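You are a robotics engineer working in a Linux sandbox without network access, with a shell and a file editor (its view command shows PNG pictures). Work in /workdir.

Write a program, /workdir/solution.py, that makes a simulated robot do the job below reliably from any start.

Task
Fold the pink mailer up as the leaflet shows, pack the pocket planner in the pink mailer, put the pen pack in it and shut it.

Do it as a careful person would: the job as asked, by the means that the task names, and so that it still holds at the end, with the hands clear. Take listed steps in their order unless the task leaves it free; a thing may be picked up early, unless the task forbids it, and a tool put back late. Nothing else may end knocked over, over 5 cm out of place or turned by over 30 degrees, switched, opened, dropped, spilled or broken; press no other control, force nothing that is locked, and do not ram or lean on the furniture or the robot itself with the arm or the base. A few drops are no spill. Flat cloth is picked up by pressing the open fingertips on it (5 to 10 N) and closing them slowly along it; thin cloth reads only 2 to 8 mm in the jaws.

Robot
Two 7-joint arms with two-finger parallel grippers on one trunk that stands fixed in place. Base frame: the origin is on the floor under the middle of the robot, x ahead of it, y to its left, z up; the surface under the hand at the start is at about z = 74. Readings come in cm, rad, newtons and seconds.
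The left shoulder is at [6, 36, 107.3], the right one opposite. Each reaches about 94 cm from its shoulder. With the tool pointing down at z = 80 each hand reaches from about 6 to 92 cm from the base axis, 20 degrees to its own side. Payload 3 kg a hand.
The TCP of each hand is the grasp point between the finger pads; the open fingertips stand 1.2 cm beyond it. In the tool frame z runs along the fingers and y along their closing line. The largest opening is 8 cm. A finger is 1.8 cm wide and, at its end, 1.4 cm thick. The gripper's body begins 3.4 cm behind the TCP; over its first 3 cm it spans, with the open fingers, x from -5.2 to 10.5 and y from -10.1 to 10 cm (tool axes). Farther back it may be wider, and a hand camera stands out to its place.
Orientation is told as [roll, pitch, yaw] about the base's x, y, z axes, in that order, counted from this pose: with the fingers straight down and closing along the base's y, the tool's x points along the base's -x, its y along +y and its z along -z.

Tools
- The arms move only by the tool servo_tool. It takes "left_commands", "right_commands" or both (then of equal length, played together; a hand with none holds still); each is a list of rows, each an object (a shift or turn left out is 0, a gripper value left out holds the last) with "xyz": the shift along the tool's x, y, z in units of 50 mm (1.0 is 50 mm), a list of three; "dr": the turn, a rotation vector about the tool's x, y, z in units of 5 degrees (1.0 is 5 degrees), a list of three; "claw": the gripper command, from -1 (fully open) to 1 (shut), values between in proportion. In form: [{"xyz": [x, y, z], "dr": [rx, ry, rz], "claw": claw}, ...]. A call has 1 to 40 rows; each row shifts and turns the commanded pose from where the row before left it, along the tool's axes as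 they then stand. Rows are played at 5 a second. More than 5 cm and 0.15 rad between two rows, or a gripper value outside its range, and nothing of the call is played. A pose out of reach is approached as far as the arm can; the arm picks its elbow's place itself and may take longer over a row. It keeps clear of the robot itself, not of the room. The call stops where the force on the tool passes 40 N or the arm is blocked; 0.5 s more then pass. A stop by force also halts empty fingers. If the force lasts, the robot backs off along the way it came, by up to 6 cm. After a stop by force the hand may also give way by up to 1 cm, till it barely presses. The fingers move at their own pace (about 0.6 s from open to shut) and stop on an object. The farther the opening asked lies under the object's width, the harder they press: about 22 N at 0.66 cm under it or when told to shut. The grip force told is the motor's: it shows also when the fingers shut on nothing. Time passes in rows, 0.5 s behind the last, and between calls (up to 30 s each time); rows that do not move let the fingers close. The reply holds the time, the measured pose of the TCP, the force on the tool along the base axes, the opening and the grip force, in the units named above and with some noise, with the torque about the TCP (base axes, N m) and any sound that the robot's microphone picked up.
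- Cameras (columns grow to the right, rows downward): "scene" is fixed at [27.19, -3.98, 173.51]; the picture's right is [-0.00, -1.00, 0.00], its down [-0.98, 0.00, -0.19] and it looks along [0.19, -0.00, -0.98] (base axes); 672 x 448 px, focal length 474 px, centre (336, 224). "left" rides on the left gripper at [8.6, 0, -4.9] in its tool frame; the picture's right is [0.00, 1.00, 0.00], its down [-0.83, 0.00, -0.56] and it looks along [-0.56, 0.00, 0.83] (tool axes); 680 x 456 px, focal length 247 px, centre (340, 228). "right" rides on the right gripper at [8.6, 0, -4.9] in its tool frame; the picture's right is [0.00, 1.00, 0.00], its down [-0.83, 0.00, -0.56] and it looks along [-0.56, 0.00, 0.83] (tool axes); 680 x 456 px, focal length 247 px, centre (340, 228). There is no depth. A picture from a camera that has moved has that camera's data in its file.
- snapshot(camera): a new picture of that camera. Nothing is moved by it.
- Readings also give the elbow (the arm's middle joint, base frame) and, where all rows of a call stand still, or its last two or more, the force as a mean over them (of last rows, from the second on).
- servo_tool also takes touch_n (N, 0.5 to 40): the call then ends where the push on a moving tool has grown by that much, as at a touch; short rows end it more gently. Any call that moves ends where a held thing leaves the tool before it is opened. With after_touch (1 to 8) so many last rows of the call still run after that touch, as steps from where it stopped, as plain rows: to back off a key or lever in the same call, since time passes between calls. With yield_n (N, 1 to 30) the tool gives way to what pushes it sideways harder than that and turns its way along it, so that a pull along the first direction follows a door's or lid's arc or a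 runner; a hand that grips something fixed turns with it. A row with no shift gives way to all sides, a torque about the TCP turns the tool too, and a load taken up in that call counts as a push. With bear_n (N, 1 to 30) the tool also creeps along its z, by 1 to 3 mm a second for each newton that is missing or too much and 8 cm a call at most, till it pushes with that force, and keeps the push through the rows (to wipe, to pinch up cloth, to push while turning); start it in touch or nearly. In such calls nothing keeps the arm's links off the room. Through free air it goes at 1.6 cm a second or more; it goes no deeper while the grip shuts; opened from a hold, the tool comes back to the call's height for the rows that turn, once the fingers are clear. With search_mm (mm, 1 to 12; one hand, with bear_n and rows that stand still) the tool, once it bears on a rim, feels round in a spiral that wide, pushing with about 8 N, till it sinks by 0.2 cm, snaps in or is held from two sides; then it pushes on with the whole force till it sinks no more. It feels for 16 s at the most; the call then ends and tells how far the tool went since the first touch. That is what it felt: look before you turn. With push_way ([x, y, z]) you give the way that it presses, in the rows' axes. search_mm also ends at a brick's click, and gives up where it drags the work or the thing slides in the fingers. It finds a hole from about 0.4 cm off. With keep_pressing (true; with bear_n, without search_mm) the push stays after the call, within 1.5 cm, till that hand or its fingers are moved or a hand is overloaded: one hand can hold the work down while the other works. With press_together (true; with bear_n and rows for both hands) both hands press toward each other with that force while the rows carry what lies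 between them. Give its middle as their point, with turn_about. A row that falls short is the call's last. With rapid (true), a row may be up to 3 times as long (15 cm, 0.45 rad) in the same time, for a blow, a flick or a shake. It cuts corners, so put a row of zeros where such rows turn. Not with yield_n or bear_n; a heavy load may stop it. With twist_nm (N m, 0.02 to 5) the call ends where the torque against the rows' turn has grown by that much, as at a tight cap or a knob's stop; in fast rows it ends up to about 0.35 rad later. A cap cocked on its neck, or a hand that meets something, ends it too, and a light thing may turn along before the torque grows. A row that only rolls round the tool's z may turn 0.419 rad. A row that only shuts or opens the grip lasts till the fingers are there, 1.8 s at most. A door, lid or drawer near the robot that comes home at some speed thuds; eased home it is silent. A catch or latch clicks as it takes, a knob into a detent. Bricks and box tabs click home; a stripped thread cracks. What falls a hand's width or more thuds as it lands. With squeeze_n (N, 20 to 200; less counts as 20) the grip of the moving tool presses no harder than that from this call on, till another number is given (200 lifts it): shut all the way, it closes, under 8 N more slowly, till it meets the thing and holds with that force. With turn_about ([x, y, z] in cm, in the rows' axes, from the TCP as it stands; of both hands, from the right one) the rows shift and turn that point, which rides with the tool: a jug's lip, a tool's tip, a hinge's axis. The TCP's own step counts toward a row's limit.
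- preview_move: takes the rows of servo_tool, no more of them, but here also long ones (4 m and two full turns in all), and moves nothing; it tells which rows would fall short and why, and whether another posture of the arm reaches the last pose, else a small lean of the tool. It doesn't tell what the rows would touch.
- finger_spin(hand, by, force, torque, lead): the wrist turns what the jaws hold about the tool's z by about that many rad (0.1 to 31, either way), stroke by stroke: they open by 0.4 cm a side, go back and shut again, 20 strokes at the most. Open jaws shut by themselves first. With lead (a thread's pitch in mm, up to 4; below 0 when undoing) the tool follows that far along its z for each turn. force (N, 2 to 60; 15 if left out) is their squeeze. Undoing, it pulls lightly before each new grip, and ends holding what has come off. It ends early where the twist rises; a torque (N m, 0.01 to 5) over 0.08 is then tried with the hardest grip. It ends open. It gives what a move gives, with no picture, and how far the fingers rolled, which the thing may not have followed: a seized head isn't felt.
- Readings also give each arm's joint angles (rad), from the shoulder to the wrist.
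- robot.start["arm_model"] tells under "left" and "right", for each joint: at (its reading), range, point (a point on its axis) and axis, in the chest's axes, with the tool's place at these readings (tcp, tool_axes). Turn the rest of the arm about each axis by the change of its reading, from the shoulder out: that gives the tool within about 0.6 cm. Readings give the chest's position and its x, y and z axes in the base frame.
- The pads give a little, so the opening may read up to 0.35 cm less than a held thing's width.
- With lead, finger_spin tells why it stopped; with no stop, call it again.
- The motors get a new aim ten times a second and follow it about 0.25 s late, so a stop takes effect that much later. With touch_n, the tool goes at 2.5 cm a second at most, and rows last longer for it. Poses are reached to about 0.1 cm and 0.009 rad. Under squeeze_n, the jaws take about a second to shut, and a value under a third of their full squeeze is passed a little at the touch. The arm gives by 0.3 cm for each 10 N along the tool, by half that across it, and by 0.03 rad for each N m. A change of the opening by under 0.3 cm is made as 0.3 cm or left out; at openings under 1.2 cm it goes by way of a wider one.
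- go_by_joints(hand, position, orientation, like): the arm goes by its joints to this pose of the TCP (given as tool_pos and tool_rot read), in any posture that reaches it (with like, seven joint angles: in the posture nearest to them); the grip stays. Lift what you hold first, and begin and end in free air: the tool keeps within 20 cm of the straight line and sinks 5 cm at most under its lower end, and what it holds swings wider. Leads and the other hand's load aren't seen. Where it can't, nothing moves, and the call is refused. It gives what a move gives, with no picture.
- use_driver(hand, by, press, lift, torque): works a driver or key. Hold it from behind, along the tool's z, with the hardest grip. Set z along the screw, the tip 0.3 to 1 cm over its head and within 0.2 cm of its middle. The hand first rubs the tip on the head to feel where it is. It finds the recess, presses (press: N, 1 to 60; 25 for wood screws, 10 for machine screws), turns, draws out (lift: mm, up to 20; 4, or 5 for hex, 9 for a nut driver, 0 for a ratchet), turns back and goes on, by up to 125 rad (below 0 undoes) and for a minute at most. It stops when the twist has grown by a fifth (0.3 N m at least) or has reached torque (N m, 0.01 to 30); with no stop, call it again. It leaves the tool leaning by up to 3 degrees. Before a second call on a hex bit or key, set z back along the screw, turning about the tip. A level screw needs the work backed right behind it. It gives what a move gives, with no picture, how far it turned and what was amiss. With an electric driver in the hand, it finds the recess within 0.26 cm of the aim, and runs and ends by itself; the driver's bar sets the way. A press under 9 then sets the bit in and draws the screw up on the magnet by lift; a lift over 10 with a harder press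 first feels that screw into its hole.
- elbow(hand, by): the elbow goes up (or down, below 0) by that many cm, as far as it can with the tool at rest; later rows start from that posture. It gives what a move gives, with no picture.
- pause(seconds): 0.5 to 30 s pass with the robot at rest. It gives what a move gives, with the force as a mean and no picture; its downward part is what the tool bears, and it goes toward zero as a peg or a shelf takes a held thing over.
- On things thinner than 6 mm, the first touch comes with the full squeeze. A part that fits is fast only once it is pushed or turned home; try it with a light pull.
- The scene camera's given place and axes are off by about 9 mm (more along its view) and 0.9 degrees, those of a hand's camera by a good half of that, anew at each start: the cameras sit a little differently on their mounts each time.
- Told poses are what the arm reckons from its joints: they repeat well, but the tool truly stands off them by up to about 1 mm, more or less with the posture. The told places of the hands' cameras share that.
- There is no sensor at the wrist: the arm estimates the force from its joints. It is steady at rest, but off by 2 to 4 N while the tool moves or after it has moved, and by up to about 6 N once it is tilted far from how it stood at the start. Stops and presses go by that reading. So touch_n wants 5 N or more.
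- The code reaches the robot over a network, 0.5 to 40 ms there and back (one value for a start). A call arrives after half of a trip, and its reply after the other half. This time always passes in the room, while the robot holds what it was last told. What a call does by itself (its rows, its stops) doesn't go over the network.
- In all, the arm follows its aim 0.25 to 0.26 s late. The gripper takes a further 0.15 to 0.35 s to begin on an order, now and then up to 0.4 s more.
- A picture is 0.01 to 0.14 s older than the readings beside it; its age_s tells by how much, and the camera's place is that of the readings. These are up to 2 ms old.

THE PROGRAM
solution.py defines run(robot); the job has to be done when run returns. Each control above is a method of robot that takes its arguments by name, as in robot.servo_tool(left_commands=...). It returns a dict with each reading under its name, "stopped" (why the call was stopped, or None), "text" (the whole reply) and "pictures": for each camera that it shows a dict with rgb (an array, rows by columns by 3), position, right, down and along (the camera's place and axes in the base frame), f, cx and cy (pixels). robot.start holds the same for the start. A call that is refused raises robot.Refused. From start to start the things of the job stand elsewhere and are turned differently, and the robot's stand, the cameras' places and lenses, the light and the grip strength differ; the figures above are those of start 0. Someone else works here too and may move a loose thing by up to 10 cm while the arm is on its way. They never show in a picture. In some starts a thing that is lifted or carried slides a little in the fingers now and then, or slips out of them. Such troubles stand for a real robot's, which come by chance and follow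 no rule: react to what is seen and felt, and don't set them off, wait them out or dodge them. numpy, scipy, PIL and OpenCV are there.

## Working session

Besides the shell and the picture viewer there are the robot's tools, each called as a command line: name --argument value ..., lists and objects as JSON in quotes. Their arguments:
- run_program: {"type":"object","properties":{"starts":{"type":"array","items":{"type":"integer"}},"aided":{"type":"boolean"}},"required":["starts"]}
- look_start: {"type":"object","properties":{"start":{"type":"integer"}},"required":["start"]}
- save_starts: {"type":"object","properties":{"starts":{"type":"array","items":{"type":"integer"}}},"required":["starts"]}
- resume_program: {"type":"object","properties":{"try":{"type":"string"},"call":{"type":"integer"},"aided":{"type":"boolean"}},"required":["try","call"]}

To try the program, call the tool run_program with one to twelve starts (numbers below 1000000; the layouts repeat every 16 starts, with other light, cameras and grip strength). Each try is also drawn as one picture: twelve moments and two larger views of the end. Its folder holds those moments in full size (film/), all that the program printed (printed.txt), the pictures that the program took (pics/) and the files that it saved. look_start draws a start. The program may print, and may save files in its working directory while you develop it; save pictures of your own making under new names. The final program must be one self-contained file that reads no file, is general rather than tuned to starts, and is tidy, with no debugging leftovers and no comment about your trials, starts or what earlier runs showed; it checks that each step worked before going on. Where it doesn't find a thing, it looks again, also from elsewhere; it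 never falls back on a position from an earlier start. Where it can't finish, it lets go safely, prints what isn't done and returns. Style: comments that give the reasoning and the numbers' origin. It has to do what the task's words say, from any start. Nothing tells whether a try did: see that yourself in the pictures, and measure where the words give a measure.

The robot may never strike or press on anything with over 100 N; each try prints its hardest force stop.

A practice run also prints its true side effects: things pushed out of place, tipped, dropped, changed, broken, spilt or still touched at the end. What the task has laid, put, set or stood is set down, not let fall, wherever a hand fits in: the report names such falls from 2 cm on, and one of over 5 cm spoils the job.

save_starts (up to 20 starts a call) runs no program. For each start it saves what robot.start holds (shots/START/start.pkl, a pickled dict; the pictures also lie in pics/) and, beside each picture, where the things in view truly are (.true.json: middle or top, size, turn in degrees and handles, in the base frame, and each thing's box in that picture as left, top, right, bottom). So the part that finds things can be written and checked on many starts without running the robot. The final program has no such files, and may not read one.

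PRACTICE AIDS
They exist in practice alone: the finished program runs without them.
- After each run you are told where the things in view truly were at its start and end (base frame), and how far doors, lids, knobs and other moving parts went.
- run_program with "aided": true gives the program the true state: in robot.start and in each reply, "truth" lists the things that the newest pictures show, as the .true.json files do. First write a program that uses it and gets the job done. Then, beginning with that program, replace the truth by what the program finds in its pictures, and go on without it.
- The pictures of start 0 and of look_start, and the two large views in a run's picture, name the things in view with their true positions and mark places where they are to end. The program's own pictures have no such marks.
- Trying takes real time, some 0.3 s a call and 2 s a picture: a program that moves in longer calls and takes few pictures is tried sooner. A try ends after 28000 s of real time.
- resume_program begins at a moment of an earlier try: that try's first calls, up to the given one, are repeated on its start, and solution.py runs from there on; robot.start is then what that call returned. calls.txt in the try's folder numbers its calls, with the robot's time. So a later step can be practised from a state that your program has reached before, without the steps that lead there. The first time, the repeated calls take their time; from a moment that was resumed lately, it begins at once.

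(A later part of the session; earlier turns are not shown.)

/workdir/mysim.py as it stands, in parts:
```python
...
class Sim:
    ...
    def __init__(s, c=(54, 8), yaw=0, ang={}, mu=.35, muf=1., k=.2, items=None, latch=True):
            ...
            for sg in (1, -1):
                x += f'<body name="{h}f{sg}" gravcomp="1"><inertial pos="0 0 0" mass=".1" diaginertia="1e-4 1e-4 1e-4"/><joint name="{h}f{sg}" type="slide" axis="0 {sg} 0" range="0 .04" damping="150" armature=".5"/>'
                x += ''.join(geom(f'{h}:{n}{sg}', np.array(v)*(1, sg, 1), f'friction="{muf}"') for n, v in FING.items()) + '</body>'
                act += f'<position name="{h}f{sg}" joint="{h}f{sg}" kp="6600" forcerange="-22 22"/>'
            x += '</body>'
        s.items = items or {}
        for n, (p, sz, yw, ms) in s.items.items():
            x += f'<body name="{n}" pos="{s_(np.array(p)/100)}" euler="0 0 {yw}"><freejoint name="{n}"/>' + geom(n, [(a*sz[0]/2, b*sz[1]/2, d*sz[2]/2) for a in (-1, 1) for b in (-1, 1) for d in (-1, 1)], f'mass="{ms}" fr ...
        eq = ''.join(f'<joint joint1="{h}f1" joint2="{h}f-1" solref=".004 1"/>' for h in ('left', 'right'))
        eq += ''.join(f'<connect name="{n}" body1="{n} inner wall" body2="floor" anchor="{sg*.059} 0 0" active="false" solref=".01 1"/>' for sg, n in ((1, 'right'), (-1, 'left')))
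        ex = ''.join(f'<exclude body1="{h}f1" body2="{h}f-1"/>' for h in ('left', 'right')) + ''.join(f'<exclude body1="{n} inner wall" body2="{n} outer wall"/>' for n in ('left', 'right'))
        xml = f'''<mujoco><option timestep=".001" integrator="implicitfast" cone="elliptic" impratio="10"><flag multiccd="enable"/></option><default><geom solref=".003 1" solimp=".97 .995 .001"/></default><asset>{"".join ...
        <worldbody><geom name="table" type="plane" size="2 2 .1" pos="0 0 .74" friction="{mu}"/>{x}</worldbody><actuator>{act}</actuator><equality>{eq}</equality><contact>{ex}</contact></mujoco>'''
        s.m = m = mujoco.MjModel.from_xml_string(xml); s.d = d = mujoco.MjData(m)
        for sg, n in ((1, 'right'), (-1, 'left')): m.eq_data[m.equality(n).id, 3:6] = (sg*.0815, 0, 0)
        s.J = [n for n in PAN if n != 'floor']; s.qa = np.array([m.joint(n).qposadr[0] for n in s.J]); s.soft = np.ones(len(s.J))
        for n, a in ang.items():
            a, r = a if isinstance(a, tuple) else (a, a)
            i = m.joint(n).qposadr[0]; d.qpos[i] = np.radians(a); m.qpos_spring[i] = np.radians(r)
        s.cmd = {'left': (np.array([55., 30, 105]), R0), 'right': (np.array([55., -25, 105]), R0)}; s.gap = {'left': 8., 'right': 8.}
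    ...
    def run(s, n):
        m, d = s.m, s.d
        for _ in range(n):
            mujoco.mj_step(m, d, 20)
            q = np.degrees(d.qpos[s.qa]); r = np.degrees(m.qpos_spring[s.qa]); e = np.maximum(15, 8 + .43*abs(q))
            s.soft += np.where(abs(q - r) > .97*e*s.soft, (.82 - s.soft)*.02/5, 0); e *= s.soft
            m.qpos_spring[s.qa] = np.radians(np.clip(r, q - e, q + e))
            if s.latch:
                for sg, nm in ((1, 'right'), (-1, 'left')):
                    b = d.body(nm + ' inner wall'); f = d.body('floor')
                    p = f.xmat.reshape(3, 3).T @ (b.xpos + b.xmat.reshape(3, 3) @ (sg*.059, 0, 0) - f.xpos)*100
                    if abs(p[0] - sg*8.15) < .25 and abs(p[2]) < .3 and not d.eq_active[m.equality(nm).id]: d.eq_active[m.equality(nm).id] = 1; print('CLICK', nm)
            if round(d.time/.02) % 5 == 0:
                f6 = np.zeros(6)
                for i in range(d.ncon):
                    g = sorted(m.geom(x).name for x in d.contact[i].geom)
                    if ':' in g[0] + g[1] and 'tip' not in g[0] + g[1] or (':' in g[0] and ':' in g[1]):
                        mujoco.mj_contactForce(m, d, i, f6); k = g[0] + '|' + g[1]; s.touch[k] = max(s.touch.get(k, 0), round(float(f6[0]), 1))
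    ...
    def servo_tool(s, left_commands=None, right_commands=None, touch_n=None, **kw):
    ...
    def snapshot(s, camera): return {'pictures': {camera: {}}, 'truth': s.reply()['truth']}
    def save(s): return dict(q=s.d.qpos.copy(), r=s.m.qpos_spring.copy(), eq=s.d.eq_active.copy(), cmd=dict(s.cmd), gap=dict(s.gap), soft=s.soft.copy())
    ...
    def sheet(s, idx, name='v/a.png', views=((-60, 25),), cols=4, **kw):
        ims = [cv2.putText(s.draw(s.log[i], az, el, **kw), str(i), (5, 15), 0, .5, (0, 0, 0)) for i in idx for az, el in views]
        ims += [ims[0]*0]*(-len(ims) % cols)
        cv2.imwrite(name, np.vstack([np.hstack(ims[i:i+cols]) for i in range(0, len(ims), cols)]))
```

View /workdir/v/a.png

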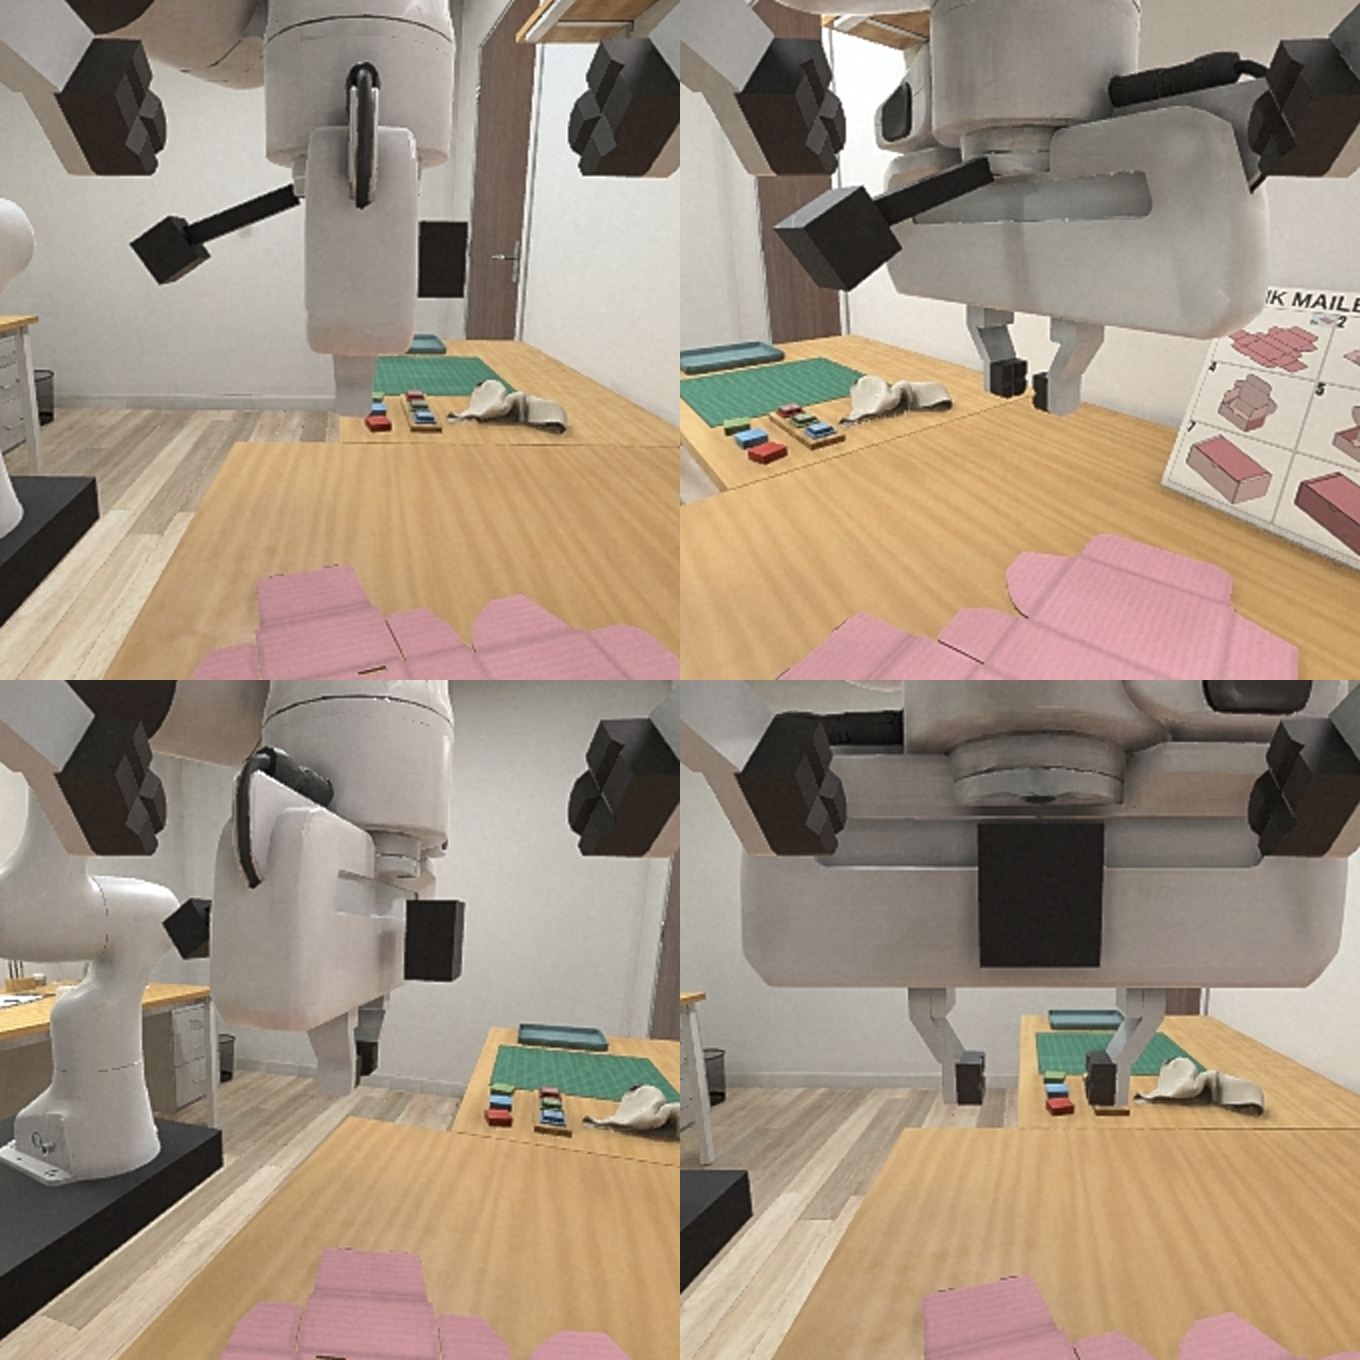

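```bash
cd /workdir; cat > lib.py <<'E'
import numpy as np, cv2, pickle
from scipy.spatial.transform import Rotation as Rot
np.set_printoptions(precision=2, suppress=True, linewidth=200)
R0 = np.diag([-1., 1., -1.])
def Rx(d): return Rot.from_euler('x', d, degrees=True).as_matrix()
def Ry(d): return Rot.from_euler('y', d, degrees=True).as_matrix()
def Rz(d): return Rot.from_euler('z', d, degrees=True).as_matrix()
def V(*a): return np.array(a, float)
def sd(a): return np.sin(np.radians(a))
def cd(a): return np.cos(np.radians(a))
def wrap(a): return (a + 180) % 360 - 180
def span(a, b, step): return np.linspace(a, b, int(np.ceil(abs(b - a) / step - 1e-9)) + 1)
CAM = V(8.6, 0, -4.9)
TIP = 1.23
H = ('left', 'right')
SH = {'front wall': 'F', 'back wall': 'B', 'lid': 'L', 'tuck flap': 'T', 'left front ear': 'lf', 'right front ear': 'rf', 'left back ear': 'lb', 'right back ear': 'rb',
      'left outer wall': 'lO', 'left wall top': 'lT', 'left inner wall': 'lI', 'right outer wall': 'rO', 'right wall top': 'rT', 'right inner wall': 'rI', 'left lid wing': 'lW', 'right lid wing': 'rW'}
def ori(az, lean=0, lean_az=None):
    """camera (tool x) toward azimuth az; the hand leans by lean toward azimuth lean_az"""
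    if lean_az is None: lean_az = az
    return Rz(lean_az) @ Ry(lean) @ Rz(-lean_az) @ Rz(az - 180) @ R0
class Frame:
    def __init__(s, o, M): s.o = np.array(o, float); s.M = M
    def sub(s, o=(0, 0, 0), turn=0): return Frame(s.pt(o), s.M @ Rz(turn))
    def mirror(s, side): return Frame(s.o, s.M @ np.diag([side, 1., 1.]))
    def pt(s, p): return s.o + s.M @ np.array(p, float)
    def local(s, p): return s.M.T @ (np.array(p, float) - s.o)
    def __call__(s, p, R, gap=None, pt=(0, 0, 0)):
        """waypoint that puts the tool point pt (from the tip centre) at p"""
        tcp = s.pt(np.array(p, float) - R @ (np.array(pt, float) + V(0, 0, TIP)))
        return (tcp, s.M @ R @ np.diag([1, np.sign(np.linalg.det(s.M)), 1]), gap)
class Bot:
    def __init__(s, robot):
        s.r = robot; s.last = robot.start; s.cmd = {}; s.n = 0; s.T = {}; s.F = Frame((0, 0, 74), np.eye(3))
        for h in H: s.sync(h)
        s.read()
    def read(s): s.T = {x['name']: x for x in (s.last.get('truth') or [])}
    def frame(s):
        m = s.T['pink mailer']; yaw = m['yaw']
        P = [(t['pivot'], n) for n, t in s.T.items() if 'axis' in t and n[12:] in ('front wall', 'back wall', 'left outer wall', 'right outer wall')]
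        if P:
            es = [wrap(np.degrees(np.arctan2(s.T[n]['axis'][1], s.T[n]['axis'][0])) - yaw + 45) % 90 - 45 for p, n in P]
            yaw += np.clip(np.mean(es), -.5, .5)
        s.F = Frame((m['centre'][0], m['centre'][1], 74), Rz(yaw)); s.yaw = yaw
        return s.F
    def sync(s, h): s.cmd[h] = s.pose(h)
    def pose(s, h): return np.array(s.last[h + '_tool_pos'], float), Rot.from_euler('xyz', s.last[h + '_tool_rot']).as_matrix() @ R0
    def tip(s, h):
        p, R = s.pose(h); return p + TIP * R[:, 2]
    def force(s, h): return np.array(s.last[h + '_wrist_force'])
    def go(s, moves, step=4.0, turn=0.13, say=None, hold=0, **kw):
        W = {h: list(w) for h, w in moves.items()}
        K = max(len(w) for w in W.values())
        for h in W: W[h] += [W[h][-1]] * (K - len(W[h]))
        rows = {h: [] for h in W}; ends = {h: [] for h in W}; cur = {h: s.cmd[h] for h in W}
        for k in range(K):
            rv = {h: Rot.from_matrix(cur[h][1].T @ W[h][k][1]).as_rotvec() for h in W}
            n = max(1, int(np.ceil(max(max(np.linalg.norm(W[h][k][0] - cur[h][0]) / step, np.linalg.norm(rv[h]) / turn) for h in W) - 1e-6)))
            for h in W:
                p, R = cur[h]; d = (W[h][k][0] - p) / n
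                for i in range(n):
                    row = {'xyz': list(R.T @ d / 5), 'dr': list(np.degrees(rv[h] / n) / 5)}
                    if W[h][k][2] is not None: row['claw'] = float(1 - W[h][k][2] / 4)
                    rows[h].append(row); R = R @ Rot.from_rotvec(rv[h] / n).as_matrix(); p = p + d
                    ends[h].append((p, R))
                cur[h] = (p, R)
        for h in W:
            rows[h] += [{}] * hold; ends[h] += [ends[h][-1]] * hold
        N = len(rows[h]); notes = []
        for i in range(0, N, 40):
            s.last = s.r.servo_tool(**{h + '_commands': rows[h][i:i + 40] for h in W}, **kw); s.n += 1
            for h in W: s.cmd[h] = ends[h][min(N, i + 40) - 1]
            notes += [l for l in s.last['text'].split('\n') if l and not any(k in l.split(':')[0] for k in ('time_s', 'tool_pos', 'tool_rot', 'wrist_force', 'mean force', 'torque', 'finger_gap', 'grip_force', 'joint angles', 'elbow', 'chest', 'joints allow', 'stops so far', 'stopped in'))]
            if s.last['stopped']:
                print('STOP', s.last['stopped'][:90])
                for h in W: s.sync(h)
                break
        if notes: print('  NOTE', s.n, *notes)
        s.read()
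        if say is not None: s.say(say)
        return s.last
    def pause(s, t): s.last = s.r.pause(seconds=t); s.n += 1; s.read()
    def ang(s): return {SH[n[12:]]: t['now'] for n, t in s.T.items() if n[12:] in SH}
    def say(s, txt=''):
        m = s.T.get('pink mailer'); a = s.ang(); f = lambda v, d=1: '[' + ' '.join('%.*f' % (d, x) for x in v) + ']'
        print('%s #%d' % (txt, s.n), *['%s%s F%s' % (h[0].upper(), f(s.F.local(s.tip(h))), f(s.F.M.T @ s.force(h), 0)) for h in H],
              '' if not m else 'M%s %.0f t%s' % (f(s.F.local(m['centre'])), wrap(m['yaw'] - s.yaw), m['tilt']), ' '.join('%s=%.0f' % (k, a[k]) for k in SH.values() if k in a and abs(a[k]) > 1.5))
    def snap(s, c, name=None):
        s.last = dict(s.last, **s.r.snapshot(camera=c)); s.n += 1; s.read()
        p = s.last['pictures'][c]
        if name: pickle.dump(dict(p, truth=s.T), open(name + '.pkl', 'wb'))
        return p
    def overview(s):
        s.frame(); c = s.F.pt((0, 5, 0))
        s.go({'left': [(c + V(2, 0, 26), Ry(30) @ R0, 8)], 'right': [(V(45, -40, 105), R0, 8)]})
        s.snap('left'); s.frame(); print('panels', len(s.ang()))
E
cat > st1.py <<'E'
BOARD = .29
FRONT = V(-.9, 0, 0)     # fingertip edge on the side away from the camera
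def press(b, h, F, p, az, lean, gap, force=20, lean_az=None, high=8):
    R = ori(az, lean, lean_az); p = V(p[0], p[1], BOARD + .9 * abs(sd(lean)))
    b.go({h: [F(p + V(0, 0, high), R, gap), F(p + V(0, 0, .8), R)]})
    b.go({h: [F(p - V(0, 0, force / 25), R)]}, step=.4)
def release(b, h, up=8):
    p, R = b.cmd[h]
    b.go({h: [(p + V(0, 0, 1.5), R, None), (p + V(0, 0, up), R, None)]}, step=2)
def lift_edge(b, h, E, r):
    """E: origin on the hinge, the panel reaches out along -y to r. Ends with the panel at 50 degrees on the finger."""
    g = 6.5; w = g / 2 + .7
    A = V(-.9, -w, 0); B = V(-.9, w, 0)
    def P(x, a, rr): return V(x, -rr * cd(a), rr * sd(a))
    def Q(lean, roll, yaw): return Rz(yaw) @ Ry(-roll) @ ori(-90, lean)
    R = Q(-8, 0, 3); low = V(0, 0, -.08); rr = r - .15
    b.go({h: [E(P(w, 0, r + .9) + V(0, 0, 6), R, g, A), E(P(w, 0, r + .9) + V(0, 0, .7), R, g, A)]})
    b.go({h: [E(P(w, 0, r + .9) + low, R, g, A), E(P(w, 0, rr) + low, R, g, A)]}, step=.25, say='in')
    a1 = np.degrees(.9 / r); roll = np.degrees(.9 / (2 * w))
    b.go({h: [E(P(w, a1 * t, rr) + low, Q(-8, roll * t, 3), g, A) for t in (.25, .5, .75, 1)]}, say='roll')
    pb = V(-w, -rr * cd(a1) - .1, .03)
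    way = [E(P(w, a1, rr) + low, Q(-8, roll, 0), g, A), E(pb, Q(-8, roll, -3), g, B)]
    for a in span(a1, 50, 4)[1:]:
        t = np.interp(a, [a1, 20], [0, 1]); u = np.interp(a, [25, 45], [1, 0])
        way.append(E(P(-w, a, rr), Q(np.interp(a, [a1, 50], [-8, 40]), roll * u, -3 * u), g, B - V(0, 0, .85)))
    b.go({h: way}, turn=.03 * 3, say='50')
def wall_way(E, a0, a1, r=4.8):
    way = []
    for a in span(a0, a1, 5):
        way.append(E(V(0, -r * cd(a) - .15 * sd(a), .15 + r * sd(a) - .15 * cd(a)), ori(-90, 40), None, FRONT))
    return way
def front_wall(b, F):
    E = F.sub((0, -5.4, 0))
    press(b, 'left', F, (0, 2.5), 90, 22, 6, 25)
    lift_edge(b, 'right', E, 5.75)
    b.go({'right': wall_way(E, 55, 136)}, say='over')
    b.pause(10)
    b.go({'right': wall_way(E, 131, 70) + [E((0, -5, 8), ori(-90, 20))]}, say='front')
    release(b, 'left')
def back_wall(b, F):
    press(b, 'right', F, (-13.6, 0), 180, 22, 6, 25)
    E = F.sub((-2, 21.78, 0), 180)
    lift_edge(b, 'left', E, 5.3)
    E = F.sub((-2, 5.4, 0), 180)
    def W(a, s, lean): return E(V(0, -s * cd(a) - .15 * sd(a), .15 + s * sd(a) - .15 * cd(a)), ori(-90, lean), None, FRONT)
    way = [W(a, s, l) for a, s, l in ((16, 19.5, 50), (24, 19, 65), (32, 18, 75), (40, 16, 80), (50, 13.5, 80), (60, 11, 72), (70, 9, 62), (80, 7, 52), (90, 5.3, 46))]
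    b.go({'left': way[:4]}, step=1, say='tail'); b.go({'left': way[4:]}, step=1, say='tail')
    b.go({'left': [W(a, 5.3, np.interp(a, [90, 136], [46, 38])) for a in span(95, 136, 5)]}, say='over')
    b.pause(10)
    b.go({'left': [W(a, 5.3, np.interp(a, [90, 136], [46, 38])) for a in span(131, 75, 5)] + [E((0, -9, 8), ori(-90, 40))]}, say='back')
    release(b, 'right')
E
cat > t1.py <<'E'
import mysim,time,pickle
exec(open('lib.py').read()); exec(open('st1.py').read())
S=mysim.Sim(yaw=0); b=Bot(S); F=b.frame()
b.go({'left':[F((0,10,15),ori(90))],'right':[F((0,-15,15),ori(-90))]})
front_wall(b,F); n=len(S.log)
b.go({'left':[F((0,25,15),ori(90))],'right':[F((-14,-5,15),ori(180))]})
back_wall(b,b.frame())
pickle.dump(S.save(),open('s1.pkl','wb'))
S.sheet(range(n+7,len(S.log)-1),size=(330,300),views=((-10,15),),sc=6,look=(0,10,12))
E
sed -i 's/timestep=".001"/timestep=".002"/; s/mujoco.mj_step(m, d, 20)/mujoco.mj_step(m, d, 10)/; s/solref=".003 1"/solref=".005 1"/; s/solref=".004 1"/solref=".005 1"/' mysim.py; time python3 t1.py
```

```text
in #5 L[-0.0 2.5 0.6] F[-0 0 25] R[0.0 -12.3 0.1] F[-0 -7 2] M[0.0 0.0 0.1] 0 t0 
roll #6 L[-0.0 2.5 0.6] F[-0 1 25] R[0.0 -12.2 0.6] F[-0 -7 4] M[-0.0 0.0 0.1] 0 t0 F=10
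50 #7 L[0.0 2.5 0.6] F[0 1 25] R[0.0 -9.2 3.0] F[-0 -2 -0] M[-0.0 0.0 0.1] -0 t0 F=50
over #8 L[0.0 2.5 0.6] F[0 1 25] R[0.0 -2.9 3.1] F[-0 -6 4] M[-0.0 0.1 0.1] -0 t0 F=133 lf=-9 rf=-9
front #10 L[0.0 2.5 0.6] F[0 1 25] R[0.0 -10.4 8.0] F[0 -0 0] M[-0.0 0.1 0.1] -0 t0 F=79
in #16 L[-2.0 28.1 0.1] F[0 4 2] R[-13.6 -0.0 0.6] F[-0 -0 25] M[-0.0 -0.0 0.1] -0 t0 F=79 lT=2
roll #17 L[-2.0 28.1 0.6] F[1 5 4] R[-13.6 -0.0 0.6] F[-0 -0 25] M[-0.0 -0.1 0.1] -0 t0 F=79 L=2 T=2 lT=2
  NOTE 18 touch {left mid1|tuck flap  0.5, left mid-1|tuck flap  0.4}
50 #18 L[-2.0 25.3 2.7] F[-0 1 0] R[-13.6 -0.0 0.6] F[-0 -1 25] M[-0.0 -0.2 0.1] -1 t0 F=79 L=7 T=27 lT=2
  NOTE 19 touch {left mid-1|tuck flap  0.7, left cam|table  16.1}
tail #19 L[-2.0 18.0 9.6] F[0 4 6] R[-13.6 -0.0 0.6] F[-0 -1 25] M[-0.0 -0.2 0.1] -1 t0 F=79 B=12 L=40 T=21 lT=2
  NOTE 20 touch {left cam|table  7.8}
tail #20 L[-2.0 6.2 5.0] F[-0 0 5] R[-13.6 -0.0 0.6] F[0 -0 25] M[-0.0 -0.3 0.1] -1 t0 F=79 L=137 T=18 lT=2
over #21 L[-2.0 2.5 4.0] F[-2 5 15] R[-13.6 -0.0 0.6] F[0 -0 25] M[-0.0 -0.3 0.1] -1 t0 F=53 B=47 L=144 lT=2
back #23 L[-2.0 14.4 8.0] F[-0 0 0] R[-13.6 0.0 0.6] F[-0 0 25] M[-0.0 -0.3 0.1] -1 t0 F=78 B=10 L=87 T=12 lT=2
real	0m9.220s
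user	0m9.113s
sys	0m0.116s
```

```bash
cd /workdir && ls && cat lib.py && cat st1.py && cat t1.py
```

```text
e1.py
e2.py
e3.py
e4.py
e5.py
e6.py
last.sh
lib.py
lib0.py
lib1.py
mysim.py
pics
runs
s1.pkl
shots
solution.py
st1.py
start0
t1.py
v
import numpy as np, cv2, pickle
from scipy.spatial.transform import Rotation as Rot
np.set_printoptions(precision=2, suppress=True, linewidth=200)
R0 = np.diag([-1., 1., -1.])
def Rx(d): return Rot.from_euler('x', d, degrees=True).as_matrix()
def Ry(d): return Rot.from_euler('y', d, degrees=True).as_matrix()
def Rz(d): return Rot.from_euler('z', d, degrees=True).as_matrix()
def V(*a): return np.array(a, float)
def sd(a): return np.sin(np.radians(a))
def cd(a): return np.cos(np.radians(a))
def wrap(a): return (a + 180) % 360 - 180
def span(a, b, step): return np.linspace(a, b, int(np.ceil(abs(b - a) / step - 1e-9)) + 1)
CAM = V(8.6, 0, -4.9)
TIP = 1.23
H = ('left', 'right')
SH = {'front wall': 'F', 'back wall': 'B', 'lid': 'L', 'tuck flap': 'T', 'left front ear': 'lf', 'right front ear': 'rf', 'left back ear': 'lb', 'right back ear': 'rb',
      'left outer wall': 'lO', 'left wall top': 'lT', 'left inner wall': 'lI', 'right outer wall': 'rO', 'right wall top': 'rT', 'right inner wall': 'rI', 'left lid wing': 'lW', 'right lid wing': 'rW'}
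def ori(az, lean=0, lean_az=None):
    """camera (tool x) toward azimuth az; the hand leans by lean toward azimuth lean_az"""
    if lean_az is None: lean_az = az
    return Rz(lean_az) @ Ry(lean) @ Rz(-lean_az) @ Rz(az - 180) @ R0
class Frame:
    def __init__(s, o, M): s.o = np.array(o, float); s.M = M
    def sub(s, o=(0, 0, 0), turn=0): return Frame(s.pt(o), s.M @ Rz(turn))
    def mirror(s, side): return Frame(s.o, s.M @ np.diag([side, 1., 1.]))
    def pt(s, p): return s.o + s.M @ np.array(p, float)
    def local(s, p): return s.M.T @ (np.array(p, float) - s.o)
    def __call__(s, p, R, gap=None, pt=(0, 0, 0)):
        """waypoint that puts the tool point pt (from the tip centre) at p"""
        tcp = s.pt(np.array(p, float) - R @ (np.array(pt, float) + V(0, 0, TIP)))
        return (tcp, s.M @ R @ np.diag([1, np.sign(np.linalg.det(s.M)), 1]), gap)
class Bot:
    def __init__(s, robot):
        s.r = robot; s.last = robot.start; s.cmd = {}; s.n = 0; s.T = {}; s.F = Frame((0, 0, 74), np.eye(3))
        for h in H: s.sync(h)
        s.read()
    def read(s): s.T = {x['name']: x for x in (s.last.get('truth') or [])}
    def frame(s):
        m = s.T['pink mailer']; yaw = m['yaw']
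        P = [(t['pivot'], n) for n, t in s.T.items() if 'axis' in t and n[12:] in ('front wall', 'back wall', 'left outer wall', 'right outer wall')]
        if P:
            es = [wrap(np.degrees(np.arctan2(s.T[n]['axis'][1], s.T[n]['axis'][0])) - yaw + 45) % 90 - 45 for p, n in P]
            yaw += np.clip(np.mean(es), -.5, .5)
        s.F = Frame((m['centre'][0], m['centre'][1], 74), Rz(yaw)); s.yaw = yaw
        return s.F
    def sync(s, h): s.cmd[h] = s.pose(h)
    def pose(s, h): return np.array(s.last[h + '_tool_pos'], float), Rot.from_euler('xyz', s.last[h + '_tool_rot']).as_matrix() @ R0
    def tip(s, h):
        p, R = s.pose(h); return p + TIP * R[:, 2]
    def force(s, h): return np.array(s.last[h + '_wrist_force'])
    def go(s, moves, step=4.0, turn=0.13, say=None, hold=0, **kw):
        W = {h: list(w) for h, w in moves.items()}
        K = max(len(w) for w in W.values())
        for h in W: W[h] += [W[h][-1]] * (K - len(W[h]))
        rows = {h: [] for h in W}; ends = {h: [] for h in W}; cur = {h: s.cmd[h] for h in W}
        for k in range(K):
            rv = {h: Rot.from_matrix(cur[h][1].T @ W[h][k][1]).as_rotvec() for h in W}
            n = max(1, int(np.ceil(max(max(np.linalg.norm(W[h][k][0] - cur[h][0]) / step, np.linalg.norm(rv[h]) / turn) for h in W) - 1e-6)))
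            for h in W:
                p, R = cur[h]; d = (W[h][k][0] - p) / n
                for i in range(n):
                    row = {'xyz': list(R.T @ d / 5), 'dr': list(np.degrees(rv[h] / n) / 5)}
                    if W[h][k][2] is not None: row['claw'] = float(1 - W[h][k][2] / 4)
                    rows[h].append(row); R = R @ Rot.from_rotvec(rv[h] / n).as_matrix(); p = p + d
                    ends[h].append((p, R))
                cur[h] = (p, R)
        for h in W:
            rows[h] += [{}] * hold; ends[h] += [ends[h][-1]] * hold
        N = len(rows[h]); notes = []
        for i in range(0, N, 40):
            s.last = s.r.servo_tool(**{h + '_commands': rows[h][i:i + 40] for h in W}, **kw); s.n += 1
            for h in W: s.cmd[h] = ends[h][min(N, i + 40) - 1]
            notes += [l for l in s.last['text'].split('\n') if l and not any(k in l.split(':')[0] for k in ('time_s', 'tool_pos', 'tool_rot', 'wrist_force', 'mean force', 'torque', 'finger_gap', 'grip_force', 'joint angles', 'elbow', 'chest', 'joints allow', 'stops so far', 'stopped in'))]
            if s.last['stopped']:
                print('STOP', s.last['stopped'][:90])
                for h in W: s.sync(h)
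                break
        if notes: print('  NOTE', s.n, *notes)
        s.read()
        if say is not None: s.say(say)
        return s.last
    def pause(s, t): s.last = s.r.pause(seconds=t); s.n += 1; s.read()
    def ang(s): return {SH[n[12:]]: t['now'] for n, t in s.T.items() if n[12:] in SH}
    def say(s, txt=''):
        m = s.T.get('pink mailer'); a = s.ang(); f = lambda v, d=1: '[' + ' '.join('%.*f' % (d, x) for x in v) + ']'
        print('%s #%d' % (txt, s.n), *['%s%s F%s' % (h[0].upper(), f(s.F.local(s.tip(h))), f(s.F.M.T @ s.force(h), 0)) for h in H],
              '' if not m else 'M%s %.0f t%s' % (f(s.F.local(m['centre'])), wrap(m['yaw'] - s.yaw), m['tilt']), ' '.join('%s=%.0f' % (k, a[k]) for k in SH.values() if k in a and abs(a[k]) > 1.5))
    def snap(s, c, name=None):
        s.last = dict(s.last, **s.r.snapshot(camera=c)); s.n += 1; s.read()
        p = s.last['pictures'][c]
        if name: pickle.dump(dict(p, truth=s.T), open(name + '.pkl', 'wb'))
        return p
    def overview(s):
        s.frame(); c = s.F.pt((0, 5, 0))
        s.go({'left': [(c + V(2, 0, 26), Ry(30) @ R0, 8)], 'right': [(V(45, -40, 105), R0, 8)]})
        s.snap('left'); s.frame(); print('panels', len(s.ang()))
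BOARD = .29
FRONT = V(-.9, 0, 0)     # fingertip edge on the side away from the camera
def press(b, h, F, p, az, lean, gap, force=20, lean_az=None, high=8):
    R = ori(az, lean, lean_az); p = V(p[0], p[1], BOARD + .9 * abs(sd(lean)))
    b.go({h: [F(p + V(0, 0, high), R, gap), F(p + V(0, 0, .8), R)]})
    b.go({h: [F(p - V(0, 0, force / 25), R)]}, step=.4)
def release(b, h, up=8):
    p, R = b.cmd[h]
    b.go({h: [(p + V(0, 0, 1.5), R, None), (p + V(0, 0, up), R, None)]}, step=2)
def lift_edge(b, h, E, r):
    """E: origin on the hinge, the panel reaches out along -y to r. Ends with the panel at 50 degrees on the finger."""
    g = 6.5; w = g / 2 + .7
    A = V(-.9, -w, 0); B = V(-.9, w, 0)
    def P(x, a, rr): return V(x, -rr * cd(a), rr * sd(a))
    def Q(lean, roll, yaw): return Rz(yaw) @ Ry(-roll) @ ori(-90, lean)
    R = Q(-8, 0, 3); low = V(0, 0, -.08); rr = r - .15
    b.go({h: [E(P(w, 0, r + .9) + V(0, 0, 6), R, g, A), E(P(w, 0, r + .9) + V(0, 0, .7), R, g, A)]})
    b.go({h: [E(P(w, 0, r + .9) + low, R, g, A), E(P(w, 0, rr) + low, R, g, A)]}, step=.25, say='in')
    a1 = np.degrees(.9 / r); roll = np.degrees(.9 / (2 * w))
    b.go({h: [E(P(w, a1 * t, rr) + low, Q(-8, roll * t, 3), g, A) for t in (.25, .5, .75, 1)]}, say='roll')
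    pb = V(-w, -rr * cd(a1) - .1, .03)
    way = [E(P(w, a1, rr) + low, Q(-8, roll, 0), g, A), E(pb, Q(-8, roll, -3), g, B)]
    for a in span(a1, 50, 4)[1:]:
        t = np.interp(a, [a1, 20], [0, 1]); u = np.interp(a, [25, 45], [1, 0])
        way.append(E(P(-w, a, rr), Q(np.interp(a, [a1, 50], [-8, 40]), roll * u, -3 * u), g, B - V(0, 0, .85)))
    b.go({h: way}, turn=.03 * 3, say='50')
def wall_way(E, a0, a1, r=4.8):
    way = []
    for a in span(a0, a1, 5):
        way.append(E(V(0, -r * cd(a) - .15 * sd(a), .15 + r * sd(a) - .15 * cd(a)), ori(-90, 40), None, FRONT))
    return way
def front_wall(b, F):
    E = F.sub((0, -5.4, 0))
    press(b, 'left', F, (0, 2.5), 90, 22, 6, 25)
    lift_edge(b, 'right', E, 5.75)
    b.go({'right': wall_way(E, 55, 136)}, say='over')
    b.pause(10)
    b.go({'right': wall_way(E, 131, 70) + [E((0, -5, 8), ori(-90, 20))]}, say='front')
    release(b, 'left')
def back_wall(b, F):
    press(b, 'right', F, (-13.6, 0), 180, 22, 6, 25)
    E = F.sub((-2, 21.78, 0), 180)
    lift_edge(b, 'left', E, 5.3)
    E = F.sub((-2, 5.4, 0), 180)
    def W(a, s, lean): return E(V(0, -s * cd(a) - .15 * sd(a), .15 + s * sd(a) - .15 * cd(a)), ori(-90, lean), None, FRONT)
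    way = [W(a, s, l) for a, s, l in ((16, 19.5, 50), (24, 19, 65), (32, 18, 75), (40, 16, 80), (50, 13.5, 80), (60, 11, 72), (70, 9, 62), (80, 7, 52), (90, 5.3, 46))]
    b.go({'left': way[:4]}, step=1, say='tail'); b.go({'left': way[4:]}, step=1, say='tail')
    b.go({'left': [W(a, 5.3, np.interp(a, [90, 136], [46, 38])) for a in span(95, 136, 5)]}, say='over')
    b.pause(10)
    b.go({'left': [W(a, 5.3, np.interp(a, [90, 136], [46, 38])) for a in span(131, 75, 5)] + [E((0, -9, 8), ori(-90, 40))]}, say='back')
    release(b, 'right')
import mysim,time,pickle
exec(open('lib.py').read()); exec(open('st1.py').read())
S=mysim.Sim(yaw=0); b=Bot(S); F=b.frame()
b.go({'left':[F((0,10,15),ori(90))],'right':[F((0,-15,15),ori(-90))]})
front_wall(b,F); n=len(S.log)
b.go({'left':[F((0,25,15),ori(90))],'right':[F((-14,-5,15),ori(180))]})
back_wall(b,b.frame())
pickle.dump(S.save(),open('s1.pkl','wb'))
S.sheet(range(n+7,len(S.log)-1),size=(330,300),views=((-10,15),),sc=6,look=(0,10,12))
```

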